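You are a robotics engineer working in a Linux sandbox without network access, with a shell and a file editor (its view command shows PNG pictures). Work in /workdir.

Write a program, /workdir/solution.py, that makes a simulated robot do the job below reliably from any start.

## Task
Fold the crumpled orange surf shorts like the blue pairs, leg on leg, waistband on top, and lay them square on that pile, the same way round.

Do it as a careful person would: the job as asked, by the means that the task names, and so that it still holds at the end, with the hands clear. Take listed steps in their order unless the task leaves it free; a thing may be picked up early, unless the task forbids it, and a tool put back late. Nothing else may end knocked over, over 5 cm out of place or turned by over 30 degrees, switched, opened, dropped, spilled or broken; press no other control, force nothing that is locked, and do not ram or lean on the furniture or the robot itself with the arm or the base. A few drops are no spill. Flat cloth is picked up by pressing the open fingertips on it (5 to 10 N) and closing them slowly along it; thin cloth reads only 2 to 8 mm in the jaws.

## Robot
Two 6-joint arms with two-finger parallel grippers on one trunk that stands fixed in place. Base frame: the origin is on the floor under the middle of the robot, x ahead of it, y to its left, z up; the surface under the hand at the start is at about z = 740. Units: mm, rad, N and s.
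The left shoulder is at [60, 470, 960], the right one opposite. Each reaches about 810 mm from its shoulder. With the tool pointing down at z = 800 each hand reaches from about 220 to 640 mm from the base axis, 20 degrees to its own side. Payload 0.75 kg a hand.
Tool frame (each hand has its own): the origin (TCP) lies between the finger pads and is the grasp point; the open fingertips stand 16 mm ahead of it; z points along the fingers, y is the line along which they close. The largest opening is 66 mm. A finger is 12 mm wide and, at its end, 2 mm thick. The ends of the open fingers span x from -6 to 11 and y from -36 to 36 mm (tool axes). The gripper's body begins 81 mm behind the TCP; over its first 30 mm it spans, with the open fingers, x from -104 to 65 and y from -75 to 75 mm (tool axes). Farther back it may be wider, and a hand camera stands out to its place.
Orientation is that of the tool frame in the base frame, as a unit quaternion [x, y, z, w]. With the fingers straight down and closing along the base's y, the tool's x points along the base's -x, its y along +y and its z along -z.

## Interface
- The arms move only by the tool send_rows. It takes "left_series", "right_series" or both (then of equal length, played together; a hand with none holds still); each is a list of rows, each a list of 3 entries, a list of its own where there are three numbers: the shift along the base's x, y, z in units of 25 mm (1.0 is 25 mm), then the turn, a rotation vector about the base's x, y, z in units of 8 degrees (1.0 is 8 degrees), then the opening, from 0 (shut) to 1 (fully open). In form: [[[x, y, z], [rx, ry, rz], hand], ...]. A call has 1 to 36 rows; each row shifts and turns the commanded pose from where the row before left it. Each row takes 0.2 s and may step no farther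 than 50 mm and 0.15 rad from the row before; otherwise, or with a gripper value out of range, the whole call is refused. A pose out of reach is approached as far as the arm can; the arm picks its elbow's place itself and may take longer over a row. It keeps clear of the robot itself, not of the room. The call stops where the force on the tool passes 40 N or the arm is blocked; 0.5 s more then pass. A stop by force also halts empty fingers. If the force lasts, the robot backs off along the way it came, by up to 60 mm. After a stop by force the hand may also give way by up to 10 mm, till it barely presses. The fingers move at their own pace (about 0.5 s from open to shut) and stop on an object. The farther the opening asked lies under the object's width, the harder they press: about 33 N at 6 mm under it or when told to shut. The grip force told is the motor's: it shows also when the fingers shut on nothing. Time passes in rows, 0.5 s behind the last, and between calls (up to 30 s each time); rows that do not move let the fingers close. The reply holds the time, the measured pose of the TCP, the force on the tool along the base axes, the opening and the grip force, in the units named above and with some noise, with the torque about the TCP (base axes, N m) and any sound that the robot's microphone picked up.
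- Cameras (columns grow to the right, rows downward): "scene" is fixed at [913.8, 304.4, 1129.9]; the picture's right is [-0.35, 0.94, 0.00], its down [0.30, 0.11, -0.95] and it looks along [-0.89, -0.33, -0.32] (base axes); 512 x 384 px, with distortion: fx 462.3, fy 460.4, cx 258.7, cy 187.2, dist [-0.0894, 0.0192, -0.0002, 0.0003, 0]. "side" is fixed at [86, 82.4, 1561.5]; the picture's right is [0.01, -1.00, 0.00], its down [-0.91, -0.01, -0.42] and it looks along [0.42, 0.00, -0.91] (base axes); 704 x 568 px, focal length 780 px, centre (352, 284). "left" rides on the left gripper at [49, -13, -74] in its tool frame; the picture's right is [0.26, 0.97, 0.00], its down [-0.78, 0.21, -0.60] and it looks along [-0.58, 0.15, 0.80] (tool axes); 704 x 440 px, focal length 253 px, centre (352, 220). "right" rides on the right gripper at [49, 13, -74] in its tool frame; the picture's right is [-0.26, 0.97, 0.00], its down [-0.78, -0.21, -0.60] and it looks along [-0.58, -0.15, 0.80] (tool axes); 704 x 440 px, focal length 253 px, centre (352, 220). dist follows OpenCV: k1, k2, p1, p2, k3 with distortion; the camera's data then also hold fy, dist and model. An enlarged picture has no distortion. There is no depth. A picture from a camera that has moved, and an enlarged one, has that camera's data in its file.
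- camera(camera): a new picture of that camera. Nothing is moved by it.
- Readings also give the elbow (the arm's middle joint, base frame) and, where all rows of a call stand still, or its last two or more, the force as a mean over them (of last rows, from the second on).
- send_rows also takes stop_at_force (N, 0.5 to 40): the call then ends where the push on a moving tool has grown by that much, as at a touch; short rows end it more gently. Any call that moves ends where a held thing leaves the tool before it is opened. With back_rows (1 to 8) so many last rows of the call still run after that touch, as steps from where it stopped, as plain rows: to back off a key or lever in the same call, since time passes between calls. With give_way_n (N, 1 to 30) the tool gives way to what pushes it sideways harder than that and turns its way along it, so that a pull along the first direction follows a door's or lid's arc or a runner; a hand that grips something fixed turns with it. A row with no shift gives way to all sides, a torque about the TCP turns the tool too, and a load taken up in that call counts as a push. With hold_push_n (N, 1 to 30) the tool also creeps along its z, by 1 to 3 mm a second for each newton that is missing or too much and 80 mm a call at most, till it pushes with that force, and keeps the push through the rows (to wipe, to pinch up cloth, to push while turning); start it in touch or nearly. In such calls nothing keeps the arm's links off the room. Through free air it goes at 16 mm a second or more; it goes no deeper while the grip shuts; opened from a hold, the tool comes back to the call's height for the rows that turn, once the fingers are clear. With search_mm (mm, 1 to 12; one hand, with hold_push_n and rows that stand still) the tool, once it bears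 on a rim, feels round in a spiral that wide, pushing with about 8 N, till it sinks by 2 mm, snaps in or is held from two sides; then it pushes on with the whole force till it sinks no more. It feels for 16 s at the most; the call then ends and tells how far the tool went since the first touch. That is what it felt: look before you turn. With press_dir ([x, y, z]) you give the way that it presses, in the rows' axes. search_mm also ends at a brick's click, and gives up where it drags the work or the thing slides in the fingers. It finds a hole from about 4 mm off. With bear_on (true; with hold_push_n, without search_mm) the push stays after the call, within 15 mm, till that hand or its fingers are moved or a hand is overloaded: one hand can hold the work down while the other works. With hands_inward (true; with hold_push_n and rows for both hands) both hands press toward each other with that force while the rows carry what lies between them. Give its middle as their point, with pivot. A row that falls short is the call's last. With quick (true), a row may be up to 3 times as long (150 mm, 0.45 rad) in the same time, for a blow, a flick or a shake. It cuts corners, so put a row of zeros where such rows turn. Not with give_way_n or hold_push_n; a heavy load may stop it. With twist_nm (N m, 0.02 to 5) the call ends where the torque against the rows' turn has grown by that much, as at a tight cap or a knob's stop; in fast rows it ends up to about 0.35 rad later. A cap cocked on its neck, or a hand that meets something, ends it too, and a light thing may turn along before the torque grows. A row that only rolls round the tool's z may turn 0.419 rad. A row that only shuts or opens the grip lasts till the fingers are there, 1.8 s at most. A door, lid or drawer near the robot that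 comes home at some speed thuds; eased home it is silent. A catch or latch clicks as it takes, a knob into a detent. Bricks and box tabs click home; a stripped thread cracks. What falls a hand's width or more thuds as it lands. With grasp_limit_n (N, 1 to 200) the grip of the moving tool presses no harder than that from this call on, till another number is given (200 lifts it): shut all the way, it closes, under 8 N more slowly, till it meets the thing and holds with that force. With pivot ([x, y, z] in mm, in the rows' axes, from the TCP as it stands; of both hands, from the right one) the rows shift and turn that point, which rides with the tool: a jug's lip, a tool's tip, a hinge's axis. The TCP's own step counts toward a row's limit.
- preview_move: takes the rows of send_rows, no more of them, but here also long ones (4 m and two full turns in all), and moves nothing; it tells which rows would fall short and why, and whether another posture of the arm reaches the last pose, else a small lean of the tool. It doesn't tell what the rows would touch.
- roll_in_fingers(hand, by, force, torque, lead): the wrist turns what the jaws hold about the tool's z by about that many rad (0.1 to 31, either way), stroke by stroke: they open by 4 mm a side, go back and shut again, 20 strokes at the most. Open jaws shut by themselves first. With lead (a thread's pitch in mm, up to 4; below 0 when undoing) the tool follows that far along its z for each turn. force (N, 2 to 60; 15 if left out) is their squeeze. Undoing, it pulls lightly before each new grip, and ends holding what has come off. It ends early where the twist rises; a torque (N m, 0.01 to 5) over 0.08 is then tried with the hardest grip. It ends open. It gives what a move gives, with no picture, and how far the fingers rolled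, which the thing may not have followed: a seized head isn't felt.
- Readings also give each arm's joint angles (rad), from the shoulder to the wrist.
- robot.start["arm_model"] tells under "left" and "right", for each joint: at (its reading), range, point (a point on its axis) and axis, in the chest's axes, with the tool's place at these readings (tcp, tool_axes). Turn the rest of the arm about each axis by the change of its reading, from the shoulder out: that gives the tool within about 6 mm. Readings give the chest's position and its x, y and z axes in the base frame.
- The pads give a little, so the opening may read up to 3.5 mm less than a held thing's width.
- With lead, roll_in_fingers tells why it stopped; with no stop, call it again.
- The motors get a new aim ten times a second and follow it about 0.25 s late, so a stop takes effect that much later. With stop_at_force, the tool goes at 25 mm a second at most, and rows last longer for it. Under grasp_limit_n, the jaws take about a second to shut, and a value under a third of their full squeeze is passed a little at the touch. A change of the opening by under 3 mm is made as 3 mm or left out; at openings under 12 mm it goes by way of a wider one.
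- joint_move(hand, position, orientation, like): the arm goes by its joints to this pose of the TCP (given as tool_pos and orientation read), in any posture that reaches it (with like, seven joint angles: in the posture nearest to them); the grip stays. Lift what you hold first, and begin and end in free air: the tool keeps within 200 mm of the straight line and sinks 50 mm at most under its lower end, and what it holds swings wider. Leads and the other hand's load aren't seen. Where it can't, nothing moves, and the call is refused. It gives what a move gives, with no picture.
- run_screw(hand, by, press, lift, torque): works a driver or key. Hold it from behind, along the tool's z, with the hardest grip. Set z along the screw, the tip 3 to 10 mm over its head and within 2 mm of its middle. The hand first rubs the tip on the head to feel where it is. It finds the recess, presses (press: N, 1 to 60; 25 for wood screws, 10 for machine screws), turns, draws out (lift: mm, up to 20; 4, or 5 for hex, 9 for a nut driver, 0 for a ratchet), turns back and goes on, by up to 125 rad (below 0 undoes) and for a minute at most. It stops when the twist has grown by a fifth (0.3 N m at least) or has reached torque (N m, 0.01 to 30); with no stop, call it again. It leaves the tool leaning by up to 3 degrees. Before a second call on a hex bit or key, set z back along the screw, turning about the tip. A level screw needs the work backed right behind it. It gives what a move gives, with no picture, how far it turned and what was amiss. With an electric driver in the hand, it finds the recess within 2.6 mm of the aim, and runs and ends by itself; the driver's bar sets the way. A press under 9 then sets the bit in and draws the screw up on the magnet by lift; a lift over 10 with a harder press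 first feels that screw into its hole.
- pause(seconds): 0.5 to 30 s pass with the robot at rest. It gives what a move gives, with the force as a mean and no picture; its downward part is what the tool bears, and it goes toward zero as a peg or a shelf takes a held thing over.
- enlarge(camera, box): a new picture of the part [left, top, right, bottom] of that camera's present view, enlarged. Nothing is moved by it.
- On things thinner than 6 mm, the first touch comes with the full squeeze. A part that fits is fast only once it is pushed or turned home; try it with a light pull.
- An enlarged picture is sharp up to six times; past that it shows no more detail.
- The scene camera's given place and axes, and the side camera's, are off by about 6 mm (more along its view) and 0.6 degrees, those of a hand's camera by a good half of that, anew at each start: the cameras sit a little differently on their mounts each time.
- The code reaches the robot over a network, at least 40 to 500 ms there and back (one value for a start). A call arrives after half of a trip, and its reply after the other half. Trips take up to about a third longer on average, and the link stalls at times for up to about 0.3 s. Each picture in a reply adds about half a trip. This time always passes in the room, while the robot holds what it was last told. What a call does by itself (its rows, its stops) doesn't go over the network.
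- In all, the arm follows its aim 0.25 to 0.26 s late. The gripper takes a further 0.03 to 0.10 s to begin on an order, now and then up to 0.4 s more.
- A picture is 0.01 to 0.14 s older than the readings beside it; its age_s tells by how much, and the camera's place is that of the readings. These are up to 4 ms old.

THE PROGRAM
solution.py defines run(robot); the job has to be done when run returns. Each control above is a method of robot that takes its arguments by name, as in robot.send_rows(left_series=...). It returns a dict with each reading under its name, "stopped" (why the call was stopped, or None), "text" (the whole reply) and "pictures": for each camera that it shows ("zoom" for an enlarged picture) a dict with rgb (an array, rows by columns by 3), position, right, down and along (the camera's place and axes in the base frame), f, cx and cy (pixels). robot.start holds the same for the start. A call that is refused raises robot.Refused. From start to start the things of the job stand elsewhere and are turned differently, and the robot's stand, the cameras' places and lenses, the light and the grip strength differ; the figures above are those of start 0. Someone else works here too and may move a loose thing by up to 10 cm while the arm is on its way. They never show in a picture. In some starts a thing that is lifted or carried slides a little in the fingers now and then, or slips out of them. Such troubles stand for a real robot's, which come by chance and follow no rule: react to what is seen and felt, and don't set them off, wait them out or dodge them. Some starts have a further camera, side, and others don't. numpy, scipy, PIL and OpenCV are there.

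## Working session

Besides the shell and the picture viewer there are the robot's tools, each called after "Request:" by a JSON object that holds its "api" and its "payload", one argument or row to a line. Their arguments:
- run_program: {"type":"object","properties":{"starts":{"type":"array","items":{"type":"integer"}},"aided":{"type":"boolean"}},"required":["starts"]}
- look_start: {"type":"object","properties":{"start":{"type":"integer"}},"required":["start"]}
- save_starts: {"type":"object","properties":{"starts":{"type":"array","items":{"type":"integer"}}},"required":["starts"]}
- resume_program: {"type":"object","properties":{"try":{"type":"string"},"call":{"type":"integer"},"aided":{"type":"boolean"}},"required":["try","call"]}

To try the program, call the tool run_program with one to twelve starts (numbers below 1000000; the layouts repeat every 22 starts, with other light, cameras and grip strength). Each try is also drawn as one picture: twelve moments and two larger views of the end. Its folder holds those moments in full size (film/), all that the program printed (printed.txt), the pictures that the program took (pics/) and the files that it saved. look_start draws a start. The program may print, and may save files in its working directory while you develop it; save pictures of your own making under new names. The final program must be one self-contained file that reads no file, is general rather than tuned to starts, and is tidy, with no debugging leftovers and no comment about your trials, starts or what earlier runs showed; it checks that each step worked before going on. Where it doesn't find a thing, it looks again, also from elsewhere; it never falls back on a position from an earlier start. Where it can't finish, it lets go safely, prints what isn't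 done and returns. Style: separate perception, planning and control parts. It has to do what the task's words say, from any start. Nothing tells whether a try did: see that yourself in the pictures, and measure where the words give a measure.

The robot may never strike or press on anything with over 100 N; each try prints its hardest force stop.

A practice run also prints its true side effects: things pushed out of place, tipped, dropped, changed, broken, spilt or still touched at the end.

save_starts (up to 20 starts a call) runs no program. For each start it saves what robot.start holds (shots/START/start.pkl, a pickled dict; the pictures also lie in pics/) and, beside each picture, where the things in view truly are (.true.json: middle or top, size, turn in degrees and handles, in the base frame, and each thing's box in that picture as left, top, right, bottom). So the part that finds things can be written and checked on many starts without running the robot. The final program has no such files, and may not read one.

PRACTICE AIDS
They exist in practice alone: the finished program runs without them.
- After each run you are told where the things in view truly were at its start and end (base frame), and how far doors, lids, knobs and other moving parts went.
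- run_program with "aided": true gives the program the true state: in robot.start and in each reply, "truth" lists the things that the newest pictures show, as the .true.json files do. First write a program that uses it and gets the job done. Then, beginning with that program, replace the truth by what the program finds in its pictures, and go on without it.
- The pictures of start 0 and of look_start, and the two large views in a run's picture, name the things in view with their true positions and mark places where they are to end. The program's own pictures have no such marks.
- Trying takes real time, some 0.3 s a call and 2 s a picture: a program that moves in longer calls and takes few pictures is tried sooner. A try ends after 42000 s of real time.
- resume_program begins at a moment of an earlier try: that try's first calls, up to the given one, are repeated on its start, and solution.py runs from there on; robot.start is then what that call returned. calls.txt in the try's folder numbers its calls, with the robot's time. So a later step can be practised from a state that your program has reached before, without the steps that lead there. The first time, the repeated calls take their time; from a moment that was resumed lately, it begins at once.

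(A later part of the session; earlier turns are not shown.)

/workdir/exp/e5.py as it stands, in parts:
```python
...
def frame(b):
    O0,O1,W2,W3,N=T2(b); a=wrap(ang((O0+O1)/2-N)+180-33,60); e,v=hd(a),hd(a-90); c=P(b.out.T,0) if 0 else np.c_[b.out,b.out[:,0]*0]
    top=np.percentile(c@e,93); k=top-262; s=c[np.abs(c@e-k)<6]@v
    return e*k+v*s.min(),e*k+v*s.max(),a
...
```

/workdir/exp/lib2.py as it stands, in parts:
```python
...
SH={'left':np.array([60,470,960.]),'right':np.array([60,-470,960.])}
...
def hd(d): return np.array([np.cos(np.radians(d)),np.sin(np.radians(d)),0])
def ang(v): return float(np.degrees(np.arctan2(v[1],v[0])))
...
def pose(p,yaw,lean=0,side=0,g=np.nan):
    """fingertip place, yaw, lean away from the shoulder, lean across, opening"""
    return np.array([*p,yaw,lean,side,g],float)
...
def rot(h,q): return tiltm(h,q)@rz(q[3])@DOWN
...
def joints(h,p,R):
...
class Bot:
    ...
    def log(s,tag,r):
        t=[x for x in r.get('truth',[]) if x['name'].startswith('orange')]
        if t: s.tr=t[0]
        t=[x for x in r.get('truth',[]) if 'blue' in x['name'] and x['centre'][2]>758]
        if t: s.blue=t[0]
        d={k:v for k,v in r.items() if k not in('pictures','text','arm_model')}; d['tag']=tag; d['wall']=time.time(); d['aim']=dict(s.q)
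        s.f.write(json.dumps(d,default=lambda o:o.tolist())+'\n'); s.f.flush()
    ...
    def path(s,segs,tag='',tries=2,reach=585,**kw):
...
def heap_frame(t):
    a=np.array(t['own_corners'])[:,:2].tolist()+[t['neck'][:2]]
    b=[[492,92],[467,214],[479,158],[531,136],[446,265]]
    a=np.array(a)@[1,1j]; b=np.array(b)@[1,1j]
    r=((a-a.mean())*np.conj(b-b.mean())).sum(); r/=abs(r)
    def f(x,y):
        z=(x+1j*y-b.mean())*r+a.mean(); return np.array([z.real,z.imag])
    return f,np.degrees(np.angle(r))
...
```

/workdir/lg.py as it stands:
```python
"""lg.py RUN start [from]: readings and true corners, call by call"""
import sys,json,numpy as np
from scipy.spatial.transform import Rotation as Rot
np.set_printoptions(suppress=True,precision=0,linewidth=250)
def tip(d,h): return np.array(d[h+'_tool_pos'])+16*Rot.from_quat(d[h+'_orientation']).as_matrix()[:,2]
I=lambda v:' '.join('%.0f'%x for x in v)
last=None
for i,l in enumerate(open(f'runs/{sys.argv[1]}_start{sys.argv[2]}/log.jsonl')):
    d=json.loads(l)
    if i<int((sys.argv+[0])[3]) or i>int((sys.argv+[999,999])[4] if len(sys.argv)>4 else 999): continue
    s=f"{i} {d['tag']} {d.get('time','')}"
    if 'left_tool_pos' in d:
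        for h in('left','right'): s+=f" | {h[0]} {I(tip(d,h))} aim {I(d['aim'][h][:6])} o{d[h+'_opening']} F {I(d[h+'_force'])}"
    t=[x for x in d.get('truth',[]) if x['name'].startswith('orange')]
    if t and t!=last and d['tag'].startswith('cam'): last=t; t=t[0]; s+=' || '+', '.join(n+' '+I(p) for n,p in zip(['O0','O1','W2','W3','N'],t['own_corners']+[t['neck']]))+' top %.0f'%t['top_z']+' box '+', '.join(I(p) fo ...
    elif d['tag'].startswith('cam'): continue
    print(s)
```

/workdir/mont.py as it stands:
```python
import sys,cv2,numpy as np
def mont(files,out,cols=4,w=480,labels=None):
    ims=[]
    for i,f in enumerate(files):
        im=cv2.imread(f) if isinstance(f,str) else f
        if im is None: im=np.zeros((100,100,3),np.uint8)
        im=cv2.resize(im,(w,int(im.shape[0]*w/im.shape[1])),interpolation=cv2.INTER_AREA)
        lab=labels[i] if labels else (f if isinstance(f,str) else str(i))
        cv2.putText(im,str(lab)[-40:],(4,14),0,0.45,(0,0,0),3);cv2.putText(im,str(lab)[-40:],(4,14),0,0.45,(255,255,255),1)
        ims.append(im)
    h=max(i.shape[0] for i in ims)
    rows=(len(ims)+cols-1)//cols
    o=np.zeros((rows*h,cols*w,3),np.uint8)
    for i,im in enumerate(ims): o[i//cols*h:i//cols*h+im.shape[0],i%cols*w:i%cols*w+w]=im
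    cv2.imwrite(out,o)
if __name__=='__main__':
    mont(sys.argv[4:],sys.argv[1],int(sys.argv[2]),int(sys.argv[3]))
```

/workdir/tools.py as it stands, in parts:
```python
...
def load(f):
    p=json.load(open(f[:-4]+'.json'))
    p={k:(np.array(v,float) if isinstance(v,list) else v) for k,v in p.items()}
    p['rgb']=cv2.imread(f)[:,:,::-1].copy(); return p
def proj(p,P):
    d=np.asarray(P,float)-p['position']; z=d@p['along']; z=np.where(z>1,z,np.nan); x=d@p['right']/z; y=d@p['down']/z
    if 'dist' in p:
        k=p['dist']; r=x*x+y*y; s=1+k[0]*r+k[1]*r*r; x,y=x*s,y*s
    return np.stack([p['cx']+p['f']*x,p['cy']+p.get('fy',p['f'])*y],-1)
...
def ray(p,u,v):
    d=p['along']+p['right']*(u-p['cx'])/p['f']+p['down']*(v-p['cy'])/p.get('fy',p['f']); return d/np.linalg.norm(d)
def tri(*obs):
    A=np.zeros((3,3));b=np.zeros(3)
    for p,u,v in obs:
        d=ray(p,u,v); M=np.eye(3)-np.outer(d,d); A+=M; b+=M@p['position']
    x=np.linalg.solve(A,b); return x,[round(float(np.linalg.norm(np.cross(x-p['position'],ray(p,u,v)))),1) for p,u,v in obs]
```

View /workdir/tmp/m2.png

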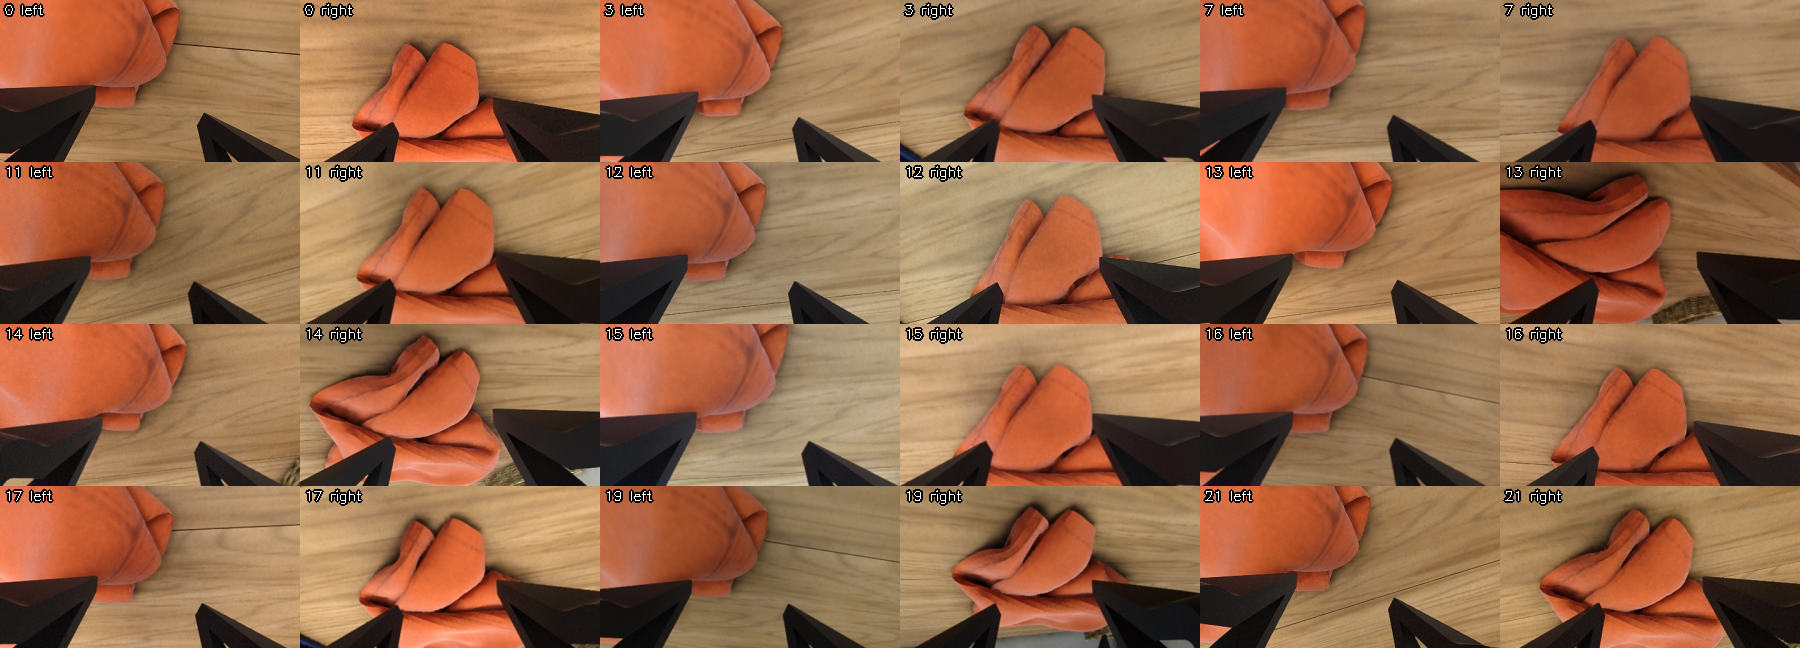

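```bash
cd /workdir && cat > tmp/tips.py <<'EOF'
import sys; sys.path.insert(0,'.')
from tools import *
from scipy.spatial.transform import Rotation as Rot
def tips(rgb,h):
    im=cv2.GaussianBlur(np.asarray(rgb).astype(np.float32),(0,0),.8)
    if h=='right': im=im[:,::-1]
    out=[]
    for (u,v),d,inside in (((269,150),(.8,-.6),(-40,30)),((435,190),(-.45,-.9),(22,40))):
        w=im[v-35:v+55,u-55:u+55]; r=w[...,0]
        dark=np.median(im[v+inside[1]-5:v+inside[1]+5,u+inside[0]-5:u+inside[0]+5,0]); light=np.percentile(r,75)
        m=(r<dark*.45+light*.55)&(r-w[...,2]<.5*np.percentile(r-w[...,2],70))
        m=cv2.morphologyEx(m.astype(np.uint8),cv2.MORPH_OPEN,np.ones((2,2),np.uint8))
        n,lab=cv2.connectedComponents(m,connectivity=4); y,x=np.nonzero(lab==lab[35+inside[1],55+inside[0]])
        k=np.argsort(x*d[0]+y*d[1])[-3:]; p=np.array([x[k].mean()+u-55,y[k].mean()+v-35])
        out.append([703-p[0],p[1]] if h=='right' else p)
    return np.array(out)
if __name__=='__main__':
  for h in('left','right'):
    A=[]
    for s in range(40):
        st=pickle.load(open(f'shots/{s}/start.pkl','rb')); t=tips(st['pictures'][h]['rgb'],h); A.append(t.ravel())
        if s in [0,3,7,11,12,13,14,15,16,17,19,21]:
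            print(h,s,t.ravel(),*[tips(load(f)['rgb'],h).ravel()-t.ravel() for f in sorted(glob.glob(f'runs/011_start{s}/pics/*{h}.png'))[1:3]])
    A=np.array(A); print(np.median(A,0),A.std(0),np.abs(A-np.median(A,0)).max(0))
EOF
python tmp/tips.py
```

```text
left 0 [273.  139.  447.  183.3] [0.7 0.  0.  0. ] [0.7 0.  0.  0. ]
left 3 [276.7 150.  439.  190.3] [ 0.  -1.  -0.7  0. ] [ 0.3 -1.   0.  -0.3]
left 7 [256.7 143.3 431.  186.3] [ 1.  -0.3 -1.   0. ] [ 1.7 -0.3 -1.   0. ]
left 11 [264.7 154.  431.  194.3] [ 0.3 -1.   0.   0. ] [ 0.7 -1.   0.   0. ]
left 12 [260.  151.3 432.  193.3] [ 0.7 -0.3  0.   0. ] [ 0.7 -0.3  0.   0. ]
left 13 [268.7 149.  437.  191.3] [13.3 15.   0.   0. ] [7.7 9.  0.  0. ]
left 14 [283.7 151.3 441.3 190.3] [ 0.3 -2.   0.7  0. ] [ 0.3 -0.3 -0.3  0. ]
left 15 [273.7 144.  455.  190.3] [1. 0. 0. 0.] [ 0.7  0.   0.  -1. ]
left 16 [267.7 142.3 434.  185.3] [1. 0. 0. 0.] [ 0.3 -1.3  0.   0. ]
left 17 [275.7 147.  444.  190.3] [0.3 0.3 0.  0. ] [1. 0. 0. 0.]
left 19 [266.7 153.  422.  191.3] [ 0.  -0.7  0.   0. ] [ 0.3 -1.   0.   0. ]
left 21 [274.7 141.3 431.  181.3] [ 0.  -0.3  0.   0. ] [ 1.  -0.3  0.   0. ]
[269.5 149.  437.  190.3] [6.9 6.2 6.8 4.8] [17.8 20.  18.  14. ]
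right 0 [428.3 159.  233.  155. ] [-21.   -7.   89.7  67.3] [-1.   0.3 30.7 27.3]
right 3 [424.3 154.  322.  155. ] [  2.    0.  -53.   36.3] [  2.    0.  -53.   36.3]
right 7 [424.3 156.  264.7 155.3] [  0.  -15.   -1.7  39. ] [ 0.  0. 13. 32.]
right 11 [433.3 147.  266.7 155.3] [ -2.7 -14.   -4.7  34. ] [ 0.   0.   7.3 -0.3]
right 12 [438.3 154.  322.7 155.3] [  5.  -14.  -48.7  40. ] [  0.    1.  -48.7  39. ]
right 13 [434.3 147.  263.  155. ] [ 0.  0.  4. 32.] [ 0.   0.  59.7 43.3]
right 14 [427.3 139.  244.  155. ] [-16.   11.3  23.   27. ] [-47.  -11.7  18.   27.3]
right 15 [428.  146.  250.7 155.3] [-1.7 -1.   4.3 34. ] [-2.7 -1.  26.  24. ]
right 16 [429.3 158.  214.3 157.7] [-10.   -7.   52.7  40.7] [-0.3  0.3 62.3 43.7]
right 17 [434.3 153.  322.7 155.3] [-18.  -26.  -54.   33.7] [  0.    0.  -42.7  -0.3]
right 19 [426.3 154.  322.7 155.3] [-29.   24.  -51.7  36. ] [  1.   -0.7 -51.7  35. ]
right 21 [444.3 148.  259.  155. ] [-22.7  -9.   49.7  47.3] [ 0.  -0.7 18.  34.3]
[431.7 150.5 261.  155.3] [ 7.4  6.8 33.8  5.5] [20.7 19.2 61.7 35. ]
```

```bash
cd /workdir && cat > tmp/t2.py <<'EOF'
import sys; sys.path.insert(0,'.')
from tools import *
ims=[]
for h in('left','right'):
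  for s in (0,15,19):
    im=np.max([load(f)['rgb'] for f in sorted(glob.glob(f'runs/011_start{s}/pics/*{h}.png'))[:2]],0)[:,:,::-1]
    if h=='right': im=im[:,::-1]
    ims.append(cv2.resize(np.ascontiguousarray(im[120:240,220:490]),None,fx=2,fy=2,interpolation=cv2.INTER_CUBIC))
mont(ims,'tmp/m2.png',3,540)
EOF
python tmp/t2.py
```

```text
(no output)
```

View /workdir/tmp/m2.png

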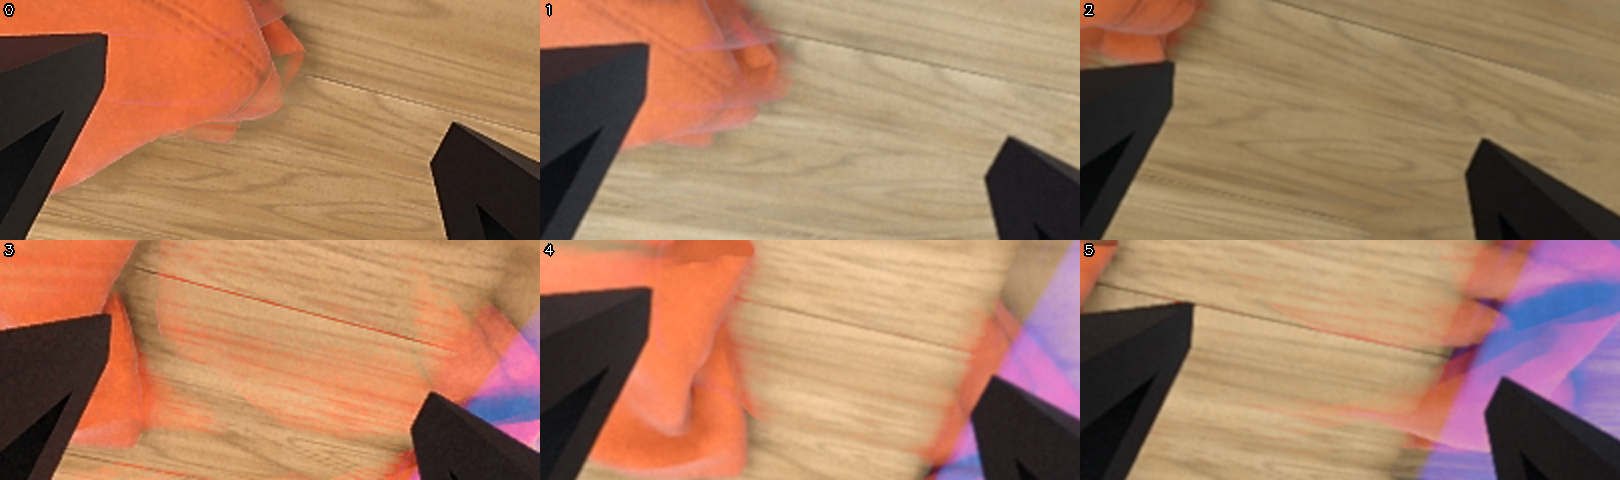

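```bash
mkdir -p /workdir/src && cd /workdir && cat > src/a_base.py <<'EOF'
"""Fold the orange surf shorts leg on leg, then across, and lay them on the blue pile.

1. The left hand takes the middle of the waistband and the right hand both inner hems. Lifted
   so, the shorts fall leg on leg, and they are drawn out flat on the table.
2. Both hands take them across the hips, and lay them on the pile, legs first.
3. The right hand squares what the camera shows to be off the pile's edges.

Lengths are in mm and angles in degrees, in the base frame.
"""
import re
from collections import namedtuple

import cv2
import numpy as np
from scipy.spatial.transform import Rotation

LEFT, RIGHT = "left", "right"
HANDS = (LEFT, RIGHT)
SHOULDER = {LEFT: np.array([60.0, 470, 960]), RIGHT: np.array([60.0, -470, 960])}
TABLE = 740.0
TIP = 16.0  # from the TCP to the fingertips
WRIST = 215.7  # from the wrist to the fingertips
UP = np.array([0.0, 0, 1])


class Failed(Exception):
    """A step did not work; the message says what is not done."""


def heading(angle):
    return np.array([np.cos(np.radians(angle)), np.sin(np.radians(angle)), 0.0])


def angle_of(vector):
    return float(np.degrees(np.arctan2(vector[1], vector[0])))


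def wrap(angle, centre=0.0):
    return (angle - centre + 180) % 360 - 180 + centre


def at_height(point, z):
    return np.array([point[0], point[1], z], float)


def flat_distance(a, b):
    return float(np.hypot(a[0] - b[0], a[1] - b[1]))
EOF
cat > tmp/tips.py <<'EOF'
import sys; sys.path.insert(0,'.')
from tools import *
OUT=(((269.5,149),[(-28,3),(0,0),(-1,24),(-14,46)],(-70,70)),((437,190),[(28,20),(0,0),(-11,20),(-7,42)],(60,90)))
def tips(rgb,h):
    im=np.log(np.asarray(rgb,np.float32).max(2)+25)
    if h=='right': im=im[:,::-1]
    out=[]
    for (u,v),line,far in OUT:
        line=np.array(line)+60; m=np.zeros((121,121),np.uint8); cv2.fillPoly(m,[np.vstack([line,np.array(far)+60])],1)
        band=np.zeros_like(m); cv2.polylines(band,[line],False,1,6)
        k=band*(1.-m)/(band*(1-m)).sum()-band*m/(band*m).sum()
        u,v=int(u),int(v); r=cv2.matchTemplate(np.ascontiguousarray(im[v-88:v+89,u-88:u+89]),k.astype(np.float32),cv2.TM_CCORR)
        j,i=np.unravel_index(r.argmax(),r.shape); p=[u+i-28,v+j-28]
        out.append([703-p[0],p[1],r.max()*10] if h=='right' else p+[r.max()*10])
    return np.array(out)
if __name__=='__main__':
  for h in('left','right'):
    A=[]
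    for s in range(40):
        st=pickle.load(open(f'shots/{s}/start.pkl','rb')); t=tips(st['pictures'][h]['rgb'],h); A.append(t.ravel())
        if s in [0,3,7,11,12,13,14,15,16,17,19,21]:
            print(h,s,t.ravel(),*[(tips(load(f)['rgb'],h)-t)[:,:2].ravel() for f in sorted(glob.glob(f'runs/011_start{s}/pics/*{h}.png'))[1:3]])
    A=np.array(A); print(np.median(A,0),A.std(0),np.abs(A-np.median(A,0)).max(0),A.min(0))
EOF
python tmp/tips.py
python - <<'EOF'
import json,glob,numpy as np
for f in sorted(glob.glob('/workdir/runs/0*/log.jsonl')):
    B=[]
    for l in open(f):
        for t in json.loads(l).get('truth',[]) or []:
            if 'blue' in t['name'] and t['centre'][2]>758: B.append(t['centre']+[t['yaw']])
    if B and np.ptp(np.array(B),axis=0).max()>3: print(f,np.ptp(np.array(B),axis=0))
EOF
```

```text
left 0 [273.  136.    8.  446.  180.    8.6] [-1.  6.  0.  0.] [1. 0. 0. 0.]
left 3 [276. 147.   7. 439. 186.   8.] [ 1. -1. -1.  1.] [ 1. -1. -1.  1.]
left 7 [258.  140.    6.5 430.  183.    7.9] [0. 0. 0. 0.] [0. 0. 0. 0.]
left 11 [264.  151.    9.2 432.  190.    8.8] [ 1. -1.  0.  0.] [ 1. -1.  0.  0.]
left 12 [260.  148.    7.9 432.  190.    9.5] [0. 0. 0. 0.] [1. 0. 0. 0.]
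left 13 [268.  147.    8.7 436.  188.    7.7] [ 1. -1.  0.  0.] [ 1. -1.  0. -1.]
left 14 [283. 149.   6. 441. 187.   6.] [ 0.  0.  1. -1.] [ 0.  0.  1. -1.]
left 15 [274.  141.    7.8 454.  187.    8.3] [1. 0. 0. 0.] [1. 0. 0. 0.]
left 16 [268.  139.    6.2 434.  181.    7.5] [0. 1. 0. 0.] [1. 0. 0. 0.]
left 17 [275.  144.    9.5 444.  187.    9.7] [ 1. -1.  0.  0.] [ 1. -1. -1.  0.]
left 19 [266.  150.    8.4 423.  187.    8.4] [0. 0. 0. 0.] [0. 0. 0. 0.]
left 21 [275.  138.    7.6 432.  177.    8.8] [0. 0. 0. 0.] [0. 0. 0. 0.]
[269.5 146.    7.4 436.5 187.    8.3] [6.6 6.3 1.2 6.5 4.7 0.7] [16.5 20.   2.7 17.5 14.   2.3] [253.  126.    5.6 423.  173.    6. ]
right 0 [428.  157.    8.8 267.  193.    6.6] [0. 0. 0. 1.] [0. 0. 0. 0.]
right 3 [428.  152.    8.1 268.  188.    7.6] [-1.  0.  0.  0.] [-1. -1.  0.  1.]
right 7 [425.  154.    8.6 263.  190.    7.8] [-1. -1.  0.  1.] [0. 0. 0. 0.]
right 11 [433.  144.    9.1 262.  185.    8. ] [-3. -3.  0.  1.] [0. 0. 1. 2.]
right 12 [438.  152.   10.2 274.  191.    9.6] [0. 0. 0. 0.] [0. 0. 0. 0.]
right 13 [434.  143.    6.8 267.  183.    4.2] [ 0.  1. -1.  1.] [ 0.  1. -1.  1.]
right 14 [428.  135.    6.7 262.  180.    5.4] [ 0.  0. -1. -2.] [ 0.  0. -1. -2.]
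right 15 [428.  143.    8.6 256.  186.    6.2] [-1.  0.  0.  0.] [0. 0. 0. 0.]
right 16 [430.  155.    8.2 267.  195.    7.6] [ 0.  0.  0. -1.] [ 0.  0.  0. -1.]
right 17 [435.  151.    9.7 274.  189.    8.5] [0. 0. 0. 0.] [ 0. -1.  0.  0.]
right 19 [427.  151.    9.2 270.  186.    8.6] [0. 0. 0. 1.] [0. 0. 0. 0.]
right 21 [444.  145.    9.6 277.  184.    4.6] [-1. -1. -1.  2.] [0. 0. 0. 1.]
[431.  148.5   8.6 267.  186.    7. ] [7.  6.8 1.1 6.3 5.  1.3] [21.  18.5  2.  20.  13.   2.7] [421.  130.    6.6 247.  173.    4.2]
/workdir/runs/009_start19/log.jsonl [ 4. 13.  0.  0.]
/workdir/runs/011_start3/log.jsonl [ 8.  7.  0. 10.]
```

```bash
cd /workdir && python - <<'EOF'
import json
for f in ('runs/011_start3/log.jsonl','runs/009_start19/log.jsonl'):
    last=None
    for i,l in enumerate(open(f)):
        d=json.loads(l); b=[(t['centre'],t['yaw'],t['tilt']) for t in d.get('truth',[]) if 'blue' in t['name']]
        if b and b!=last: print(f[5:16],i,d['tag'],b); last=b
EOF
python lg.py 011 3 18 | cut -c1-330
```

```text
011_start3/ 0 start [([436.0, -360.0, 764.0], -89.0, 0), ([428.0, -363.0, 748.0], -91.0, 0)]
011_start3/ 1 go [([428.0, -363.0, 748.0], -91.0, 0), ([436.0, -360.0, 764.0], -89.0, 0)]
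011_start3/ 8 lay [([422.0, -363.0, 748.0], -82.0, 0), ([428.0, -367.0, 764.0], -79.0, 0)]
011_start3/ 9 rel [([428.0, -367.0, 764.0], -79.0, 0), ([422.0, -363.0, 748.0], -82.0, 0)]
011_start3/ 13 go [([422.0, -363.0, 748.0], -82.0, 0), ([428.0, -367.0, 764.0], -79.0, 0)]
011_start3/ 20 carry [([428.0, -367.0, 764.0], -79.0, 0), ([422.0, -363.0, 748.0], -82.0, 0)]
009_start19 0 start [([436.0, -310.0, 764.0], -89.0, 0), ([428.0, -313.0, 748.0], -91.0, 0)]
009_start19 8 shut [([428.0, -313.0, 748.0], -91.0, 0)]
009_start19 9 lay [([428.0, -313.0, 748.0], -91.0, 0), ([436.0, -310.0, 764.0], -89.0, 0)]
009_start19 10 rel [([436.0, -310.0, 764.0], -89.0, 0), ([428.0, -313.0, 748.0], -91.0, 0)]
009_start19 16 hover [([428.0, -313.0, 748.0], -91.0, 0), ([436.0, -310.0, 764.0], -89.0, 0)]
009_start19 22 drag [([436.0, -310.0, 764.0], -89.0, 0), ([428.0, -313.0, 748.0], -91.0, 0)]
009_start19 32 go [([428.0, -313.0, 748.0], -91.0, 0), ([436.0, -310.0, 764.0], -89.0, 0)]
009_start19 38 rel [([427.0, -318.0, 748.0], -92.0, 0), ([432.0, -323.0, 764.0], -89.0, 0)]
009_start19 74 slide [([432.0, -323.0, 764.0], -89.0, 0), ([427.0, -318.0, 748.0], -92.0, 0)]
18 cam right  || O0 547 -183 744, O1 517 -152 761, W2 467 256 747, W3 467 243 782, N 304 254 766 top 789 box 300 255 758, 303 -194 761, 544 -187 758, 467 256 747
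19 shut 24.0 | l 316 5 744 aim 300 1 736 90 0 0 o7.3 F 4 2 7 | r 521 16 757 aim 530 2 736 88 28 26 o7.3 F -0 2 14
20 carry 30.4 | l 600 -122 1057 aim 616 -103 1075 -8 88 0 o3.9 F -8 7 -0 | r 581 -308 1073 aim 586 -323 1075 -10 12 0 o3.9 F -9 0 -7
21 cam scene  || O0 529 -382 955, O1 561 -370 922, W2 618 -246 791, W3 658 -255 828, N 638 -88 834 top 1100 box 516 -375 955, 573 -370 944, 659 -102 830, 616 -80 889
22 cam side  || O0 532 -382 955, O1 566 -368 921, W2 618 -246 791, W3 658 -255 828, N 641 -88 834 top 1100 box 561 -122 882, 519 -375 955, 576 -368 944, 648 -84 854
23 lay 34.2 | l 283 -233 804 aim 299 -225 798 0 40 0 o3.9 F -2 -2 2 | r 301 -432 809 aim 299 -447 798 -2 10 0 o4.2 F 1 16 1
24 rel 36.1 | l 277 -237 806 aim 279 -95 878 0 40 0 o11.8 F 1 -7 0 | r 300 -448 802 aim 299 -472 858 -2 10 0 o3.9 F 1 3 2
25 rel+ 37.7 | l 298 -83 855 aim 279 -95 878 0 40 0 o23.2 F 1 -6 -2 | r 292 -472 851 aim 299 -472 858 -2 10 0 o33.0 F -0 2 -3
26 look 39.3 | l 353 209 991 aim 330 200 1000 0 20 0 o66.1 F 3 -3 0 | r 301 -373 1194 aim 300 -367 1200 0 4 -2 o65.5 F -2 -1 -4
27 cam side  || O0 344 -429 774, O1 421 -440 774, W2 538 -319 776, W3 538 -337 800, N 490 -166 759 top 808 box 242 -219 788, 254 -494 770, 541 -337 791, 489 -165 750
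```

```bash
cd /workdir && python lg.py 011 3 7 11 | cut -c1-330; ls runs/011_start3/film; python -c "
from mont import mont
import glob
F=sorted(glob.glob('runs/011_start3/film/*.png'))[1:4]+[sorted(glob.glob('runs/011_start3/pics/*left.png'))[3],sorted(glob.glob('runs/011_start17/pics/*left.png'))[3],sorted(glob.glob('runs/011_start7/pics/*left.png'))[3]]
mont(F,'tmp/m2.png',3,560)
"
```

```text
7 shut 6.0 | l 505 186 752 aim 507 194 748 -28 0 0 o7.6 F 1 -4 8 | r 333 73 747 aim 335 70 738 -1 5 -11 o4.5 F 0 2 8
8 lay 13.2 | l 317 222 761 aim 317 225 756 -10 0 0 o7.3 F 3 -5 -1 | r 316 -173 760 aim 317 -173 756 85 0 0 o4.2 F 5 6 -1
9 rel 14.9 | l 311 230 841 aim 317 225 846 -10 0 0 o39.2 F -0 -0 -3 | r 311 -179 842 aim 317 -173 846 85 0 0 o39.2 F 0 -0 -3
10 look 16.5 | l 321 398 1198 aim 320 400 1200 -8 12 -26 o66.1 F -4 -1 -2 | r 326 -329 978 aim 330 -330 980 60 0 0 o66.1 F 0 -0 -3
11 cam left  || O0 547 -183 744, O1 517 -153 761, W2 467 256 747, W3 467 243 782, N 304 254 766 top 790 box 300 255 758, 302 -194 761, 544 -187 758, 467 256 747
00_0s.png
01_6s.png
02_6s.png
03_13s.png
04_19s.png
05_30s.png
06_30s.png
07_30s.png
08_36s.png
09_39s.png
10_39s.png
11_40s.png
```

View /workdir/tmp/m2.png

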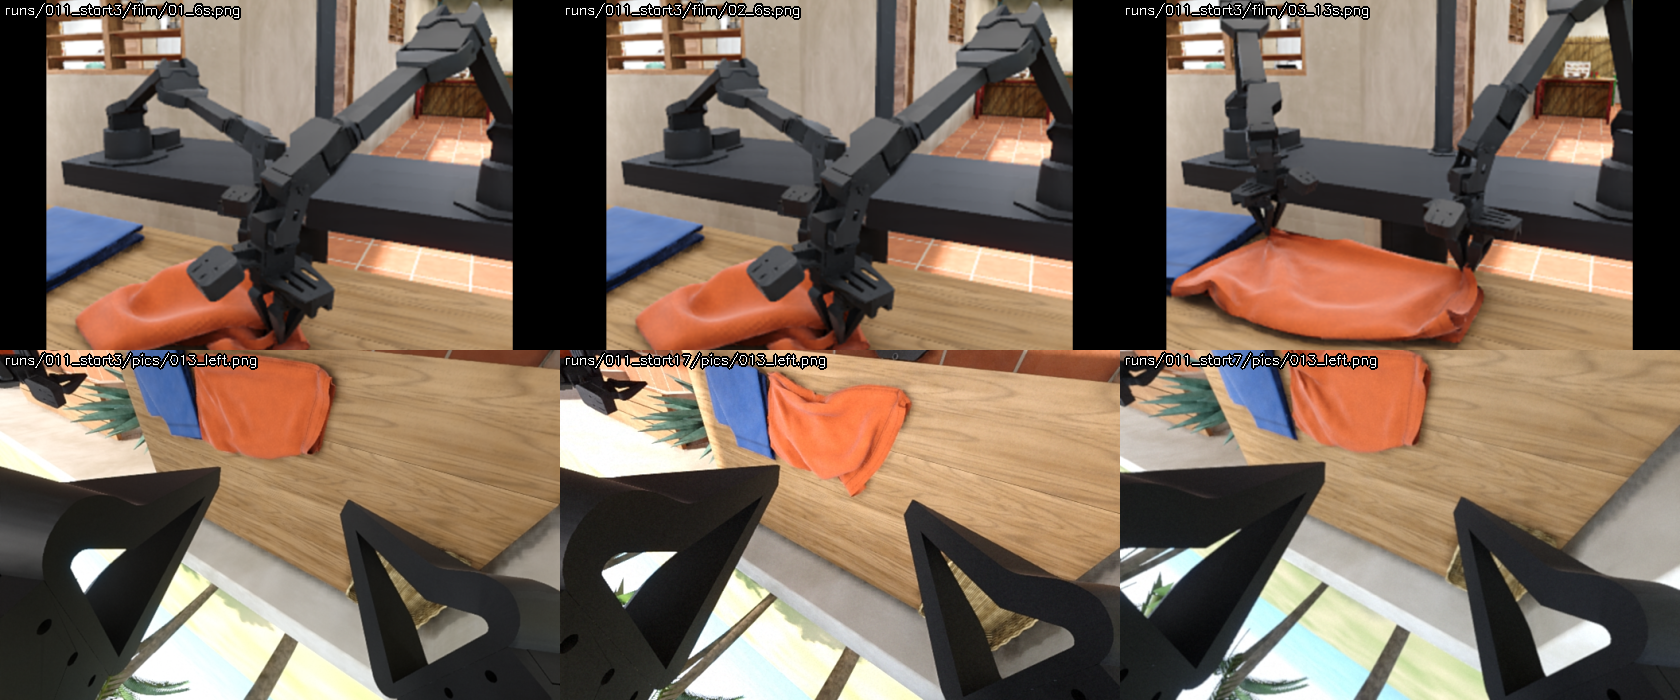

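```bash
cd /workdir && cat > tmp/t3.py <<'EOF'
import sys; sys.path.insert(0,'.'); sys.path.insert(0,'exp')
from tools import *
from lib2 import heap_frame
t=[x for x in json.load(open('shots/7/pics/000_side.true.json'))['things'] if x['name'].startswith('orange')][0]
f,a=heap_frame(t); o=f(0,0); M=np.array([f(1,0)-o,f(0,1)-o])
H=lambda p:np.r_[M@(p[:2]-o),p[2]]
Z={k:load(f'runs/012_start7/pics/{k}_zoom.png') for k in('004','009','014','018','025','029','034')}
print([ (k,H(p['position'])) for k,p in Z.items()],Z['004']['rgb'].shape)
s=Z['004']['rgb'].shape[1]/620
def ob(k,u,v):
    i=list(Z).index(k); return (Z[k],(u-620*(i%3))*s,(v-387*(i//3))*s)
def gr(k,u,v,z):
    p,u,v=ob(k,u,v); d=ray(p,u,v); return H(p['position']+d*(z-p['position'][2])/d[2])
for name,obs in dict(scoop_near=[('004',418,118),('009',1030,158),('014',1605,15)],scoop_far=[('004',206,93),('009',885,222)],front=[('009',868,172),('014',1570,215)],lobe_w=[('025',968,550),('029',1557,682),('034',298,1070)],lobe_n=[('025',842,547),('029',1606,530),('034',385,1028)]).items():
    x,e=tri(*[ob(*q) for q in obs]); print(name,H(x),e)
print('lower',[gr('018',u,v,742) for u,v in((225,615),(270,572),(330,557),(370,552))])
print('scoop edge',[gr('018',u,v,757) for u,v in((382,553),(320,575),(280,620))])
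print('flap',[gr('009',u,v,745) for u,v in((646,168),(745,140))])
print('front edge',[gr('014',u,v,770) for u,v in((1440,10),(1520,130),(1570,215),(1540,275),(1400,332))])
print('scoop',[gr('014',u,v,757) for u,v in((1605,15),(1613,70),(1590,170),(1572,205))])
EOF
python tmp/t3.py
```

```text
[('004', array([448.8, 347. , 881.3])), ('009', array([433.9, 329.4, 902.2])), ('014', array([406.3, 265. , 911. ])), ('018', array([368.9, 417.7, 816.1])), ('025', array([273.5,  73.5, 911.1])), ('029', array([256.7,  61.8, 886.6])), ('034', array([281.8,  -1.9, 884.9]))] (440, 704, 3)
scoop_near [414.6 263.3 769.7] [5.8, 3.9, 9.7]
scoop_far [457.8 256.4 746.3] [4.2, 4.2]
front [445.7 262.  775.6] [6.1, 6.1]
lobe_w [290.5  98.5 765.4] [5.6, 6.1, 5.8]
lobe_n [291.3  71.1 766.6] [5.1, 5.1, 5.4]
lower [array([428. , 193.5, 742. ]), array([437.6, 231.5, 742. ]), array([458.9, 236.2, 742. ]), array([475.2, 234.8, 742. ])]
scoop edge [array([458.6, 269.5, 757. ]), array([442. , 260.2, 757. ]), array([439.6, 222.1, 757. ])]
flap [array([516.3, 227.1, 745. ]), array([487.1, 227.1, 745. ])]
front edge [array([408.3, 235.4, 770. ]), array([425.9, 251.2, 770. ]), array([440.9, 263.1, 770. ]), array([455. , 257.5, 770. ]), array([473.6, 223.9, 770. ])]
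scoop [array([405.2, 265.9, 757. ]), array([414.1, 268.9, 757. ]), array([433.7, 266.5, 757. ]), array([441.8, 263.2, 757. ])]
```

```bash
cd /workdir && cat > tmp/t4.py <<'EOF'
import sys; sys.path.insert(0,'.')
from tools import *
from scipy.spatial.transform import Rotation as Rot
for s in [0,3,7,11,12,13,15,16]:
    R=f'runs/011_start{s}'; D=[json.loads(l) for l in open(R+'/log.jsonl')]
    for h in('left','right'):
        F=sorted(glob.glob(R+f'/pics/*{h}.json')); k=0; o=[]
        for d in D:
            if 'left_tool_pos' in d: last=d
            if d['tag'] in('start','cam '+h):
                p=json.load(open(F[k])); k+=1; M=Rot.from_quat(last[h+'_orientation']).as_matrix()
                o.append(M.T@(np.array(p['position'])-last[h+'_tool_pos']))
        print(s,h,*o[:6])
print(D[2].keys(),D[1].keys())
EOF
python tmp/t4.py
```

```text
0 left [ 48.3 -12.7 -73.6] [ 47.8 -12.8 -71.7] [ 48.9 -12.4 -73.1] [ 48.3 -13.7 -75.5] [ 48.6 -12.9 -73.4] [ 49.2 -13.4 -73.5]
0 right [ 49.2  13.  -73.8] [ 48.6  13.3 -73.4] [ 49.7  13.1 -73.1] [ 48.7  13.8 -73.7] [ 47.5  13.2 -73.8] [ 48.9  12.7 -74.4]
3 left [ 48.9 -13.  -73.7] [ 48.8 -13.3 -72.7] [ 49.1 -13.  -72.9] [ 49.1 -13.8 -74.7] [ 48.3 -12.4 -73.6] [ 49.  -12.4 -73.4]
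3 right [ 48.5  12.2 -74. ] [ 48.1  12.9 -73. ] [ 48.3  12.2 -73.6] [ 49.3  12.8 -73.9] [ 49.1  12.1 -73.8] [ 47.8  12.3 -74.1]
7 left [ 49.1 -12.5 -73.5] [ 49.  -12.7 -71.2] [ 49.1 -12.6 -72.8] [ 49.2 -13.3 -75.8] [ 48.3 -12.4 -73.7] [ 48.9 -12.7 -73.5]
7 right [ 48.7  12.2 -74. ] [ 49.1  12.5 -72.9] [ 49.2  12.2 -73.3] [ 49.5  13.4 -74.3] [ 48.9  12.8 -73.9] [ 48.3  12.5 -74. ]
11 left [ 48.9 -12.3 -73.5] [ 48.7 -12.6 -72.4] [ 49.2 -12.6 -73.6] [ 49.4 -12.5 -75.6] [ 48.  -12.7 -73.2] [ 48.5 -12.7 -73.2]
11 right [ 49.3  12.1 -73.7] [ 49.5  12.7 -72.4] [ 49.8  12.1 -73.2] [ 49.5  13.5 -74.2] [ 49.2  13.8 -73.7] [ 48.8  12.3 -74.4]
12 left [ 48.7 -13.3 -73.9] [ 48.  -13.5 -73.6] [ 48.9 -12.9 -73.6] [ 49.2 -14.3 -75.5] [ 49.  -12.8 -73.4] [ 49.6 -12.8 -73.6]
12 right [ 47.9  12.9 -74. ] [ 47.7  12.9 -72.2] [ 48.4  12.6 -73. ] [ 48.9  12.4 -73.6] [ 48.9  11.7 -73.2] [ 47.2  12.8 -74.3]
13 left [ 48.1 -13.1 -73.8] [ 47.8 -12.6 -72.9] [ 48.4 -12.3 -72.7] [ 49.2 -13.9 -75.4] [ 48.4 -13.7 -73.7] [ 48.9 -13.5 -74. ]
13 right [ 48.9  13.1 -74.1] [ 48.9  13.3 -73. ] [ 47.9  13.7 -73.5] [ 48.5  13.5 -73.2] [ 47.9  12.8 -73.4] [ 49.1  13.5 -74.3]
15 left [ 48.  -12.9 -73.8] [ 47.8 -12.8 -72.7] [ 48.8 -12.7 -73. ] [ 48.  -13.5 -75. ] [ 48.7 -13.4 -72.7] [ 48.8 -13.6 -73.9]
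15 right [ 48.8  13.2 -74.1] [ 48.1  14.2 -73.2] [ 48.6  13.4 -72.8] [ 48.5  12.9 -72.6] [ 47.6  12.7 -73.4] [ 48.7  13.3 -73.9]
16 left [ 48.9 -12.3 -73.4] [ 48.9 -12.6 -72.9] [ 48.8 -12.2 -73.3] [ 49.1 -12.8 -75.1] [ 48.2 -12.7 -72.5] [ 48.3 -12.7 -73.6]
16 right [ 49.3  12.  -73.8] [ 49.1  12.6 -73.9] [ 49.7  12.5 -72.8] [ 49.9  13.8 -72.3] [ 49.2  13.6 -73.7] [ 48.6  12.2 -74.4]
dict_keys(['stopped', 'taken', 'truth', 'tag', 'wall', 'aim']) dict_keys(['stopped', 'time', 'left_tool_pos', 'left_orientation', 'left_force', 'left_ft_torque', 'left_opening', 'left_grip_force', 'left_joint angles', 'left_elbow', 'right_tool_pos', 'right_orientation', 'right_force', 'right_ft_torque', 'right_opening', 'right_grip_force', 'right_joint angles', 'right_elbow', "left joints allow a turn about the tool's z of", "right joints allow a turn about the tool's z of", 'chest position', 'chest axes', 'truth', 'tag', 'wall', 'aim'])
```

```bash
cd /workdir && cat > tmp/t5.py <<'EOF'
import sys; sys.path.insert(0,'.'); sys.path.insert(0,'exp')
from tools import *
from lib2 import *
import itertools
def aimed(h,p,t,yaw):
    d=np.array(t,float)-p; b=ang(np.array(p)-SH[h]); v=np.degrees(np.arctan2(np.hypot(*d[:2]),-d[2]))*hd(ang(d)); return pose(p,yaw,v@hd(b),v@hd(b+90),1)
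D={};AX={}
for h in SH:
    S=[pickle.load(open(f'shots/{s}/start.pkl','rb')) for s in range(40)]
    m=np.median([np.asarray(s['pictures'][h]['rgb']).max(2) for s in S],0)<75; m[:130]=0
    m=np.pad(m,1,constant_values=1); D[h]=(cv2.distanceTransform((~m).astype(np.uint8),cv2.DIST_L2,5))[1:-1,1:-1]
    p=S[0]['pictures'][h]; R=Rot.from_quat(S[0][h+'_orientation']).as_matrix(); AX[h]=np.array([p['right'],p['down'],p['along']])@R; print(np.round(AX[h],4).tolist())
def margin(h,q,X):
    R=rot(h,q); c=q[:3]+R@np.array([48.8,-12.8 if h==L else 12.8,-89.6]); d=(X-c)@(AX[h]@R.T).T; u=d[:,:2]/d[:,2:]*252.9+[352,220]
    out=np.maximum(np.maximum(-u[:,0],u[:,0]-703),np.maximum(-u[:,1],u[:,1]-439)).max()
    if out>0: return -out
    return D[h][u[:,1].astype(int),u[:,0].astype(int)].min()
def poly(V,z):
    V=np.array(V,float); X=np.concatenate([np.linspace(a,b,12) for a,b in zip(V,np.roll(V,1,0))]); return np.c_[X,np.full(len(X),z)]
def best(h,X,ps,ts,yaws):
    o=[]
    for p,t,y in itertools.product(ps,ts,yaws):
        q=aimed(h,p,[*t,760],y); w,j=joints(h,q[:3]-16*rot(h,q)[:,2],rot(h,q))
        if w<585 and j[1]<118 and abs(j[2])<160: o.append((margin(h,q,X),p,t,y,round(w),j))
    o.sort(key=lambda r:-r[0]); [print(r) for r in o[:6]]
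if __name__=='__main__':
  X=poly([(297,-251),(575,-251),(575,-436),(497,-568),(297,-520)],780)
  best(Rr,X,list(itertools.product([200,250,300,350],[-330,-410],[1150,1200,1250])),list(itertools.product([200,240,280,320],[-450,-410,-370])),[-30,-15,0,15,30])
  X=poly([(285,-200),(560,-200),(560,100),(480,300),(285,300)],750)
  best(L,X,list(itertools.product([250,320,400],[200,300,400],[1150,1200,1250])),list(itertools.product([240,280,320,360],[0,75,150])),[-30,-15,0,15])
EOF
python tmp/t5.py
```

```text
[[0.2565, 0.9666, 0.0009], [-0.775, 0.2062, -0.5974], [-0.5776, 0.1525, 0.8021]]
[[-0.2568, 0.9664, -0.0001], [-0.7762, -0.2064, -0.5958], [-0.5758, -0.1529, 0.8031]]
(np.float32(32.953495), (200, -410, 1200), (320, -370), 15, 457, array([ -2.3, 110.8, -10.1]))
(np.float32(31.362795), (200, -330, 1200), (320, -370), 15, 482, array([-17.8, 116.6, -38.7]))
(np.float32(31.0), (200, -410, 1200), (320, -370), 30, 457, array([ -2.3, 110.8,   4.9]))
(np.float32(28.775194), (200, -410, 1150), (320, -370), 30, 404, array([ -2.6, 101.2,   4. ]))
(np.float32(28.378296), (250, -330, 1200), (320, -370), 15, 504, array([-11.2, 116.6, -25.2]))
(np.float32(28.362795), (200, -410, 1200), (320, -410), 30, 460, array([ -9.6, 113.2,  -1. ]))
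(np.float32(35.95349), (250, 400, 1200), (280, 75), -30, 454, array([-40.4, 116.2, -30.4]))
(np.float32(35.3938), (250, 300, 1250), (320, 0), -15, 504, array([-27.6, 105.1,  16.8]))
(np.float32(32.3938), (250, 400, 1200), (320, 0), -15, 438, array([-46.5, 115. , -20. ]))
(np.float32(32.1969), (320, 300, 1250), (320, 0), -15, 544, array([-33.6, 112.7,  13.9]))
(np.float32(31.559694), (250, 400, 1200), (280, 0), -30, 444, array([-46.1, 117.4, -33. ]))
(np.float32(31.559694), (320, 400, 1200), (280, 75), -30, 500, array([-39.7, 117.8, -24.9]))
```

```bash
cd /workdir && python - <<'EOF'
import json,glob,re,collections
C=collections.Counter()
for f in sorted(glob.glob('runs/0*/log.jsonl')):
    for l in open(f):
        d=json.loads(l)
        for k,v in d.items():
            if k.split('_')[0] in('left','right') and '_' in k or k in('truth','aim','tag','wall','time','chest position','chest axes','taken') or 'joints allow' in k or v is None: continue
            C[re.sub(r'-?\d+\.?\d*','#',k+' => '+str(v))[:230]]+=1
for k,v in C.most_common(25): print(v,k)
EOF
```

```text
56 right hand out of reach, approached as far as the arm can => row # (row #: joint # at its end (# is at the shoulder); short by # mm and # rad)
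40 stops so far => #, the hardest at # N
33 stops so far => #
15 left hand out of reach, approached as far as the arm can => row # (row #: joint # at its end (# is at the shoulder); short by # mm and # rad)
12 left hand out of reach, approached as far as the arm can => row # (row #: the arm can't take that pose from this posture; short by # mm and # rad)
11 left hand out of reach, approached as far as the arm can => row # (row #: the arm would meet the other arm; short by # mm and # rad)
11 right hand out of reach, approached as far as the arm can => row # (row #: the arm would meet the other arm; short by # mm and # rad)
10 left hand out of reach, approached as far as the arm can => row # (row #: the arm would meet the robot's body; short by # mm and # rad)
8 right hand out of reach, approached as far as the arm can => row # (row #: the arm is stretched; short by # mm and # rad)
6 right hand out of reach, approached as far as the arm can => row # (row #: the arm would meet the robot's body; short by # mm and # rad)
4 left hand out of reach, approached as far as the arm can => row # (row #: the arm is stretched; short by # mm and # rad)
3 stopped => stopped in row # (left hand): the held thing left the tool; the commanded pose is now the measured one
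3 stopped in row # (left hand) => the held thing left the tool; the commanded pose is now the measured one
3 stopped => stopped in row # (left hand): the arm was blocked (arm near the other arm); the commanded pose is now the measured one
3 stopped in row # (left hand) => the arm was blocked (arm near the other arm); the commanded pose is now the measured one
2 stopped => stopped in row # (left hand): the arm was blocked (hand on the other arm); the commanded pose is now the measured one
2 stopped in row # (left hand) => the arm was blocked (hand on the other arm); the commanded pose is now the measured one
2 right hand out of reach, approached as far as the arm can => row # (row #: joint #, # at its end (# is at the shoulder); short by # mm and # rad)
2 stopped => stopped in row # (left hand): the force on the tool passed its limit at # N (the readings are from after the stop); the commanded pose is now the measured one
2 stopped in row # (left hand) => the force on the tool passed its limit at # N (the readings are from after the stop); the commanded pose is now the measured one
2 stopped => stopped in row # (right hand): the force on the tool passed its limit at # N (the readings are from after the stop); the commanded pose is now the measured one
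2 stopped in row # (right hand) => the force on the tool passed its limit at # N (the readings are from after the stop); the commanded pose is now the measured one
1 stopped => stopped in row # (left hand): the arm was blocked (arm near the robot's body); the commanded pose is now the measured one
1 stopped in row # (left hand) => the arm was blocked (arm near the robot's body); the commanded pose is now the measured one
```

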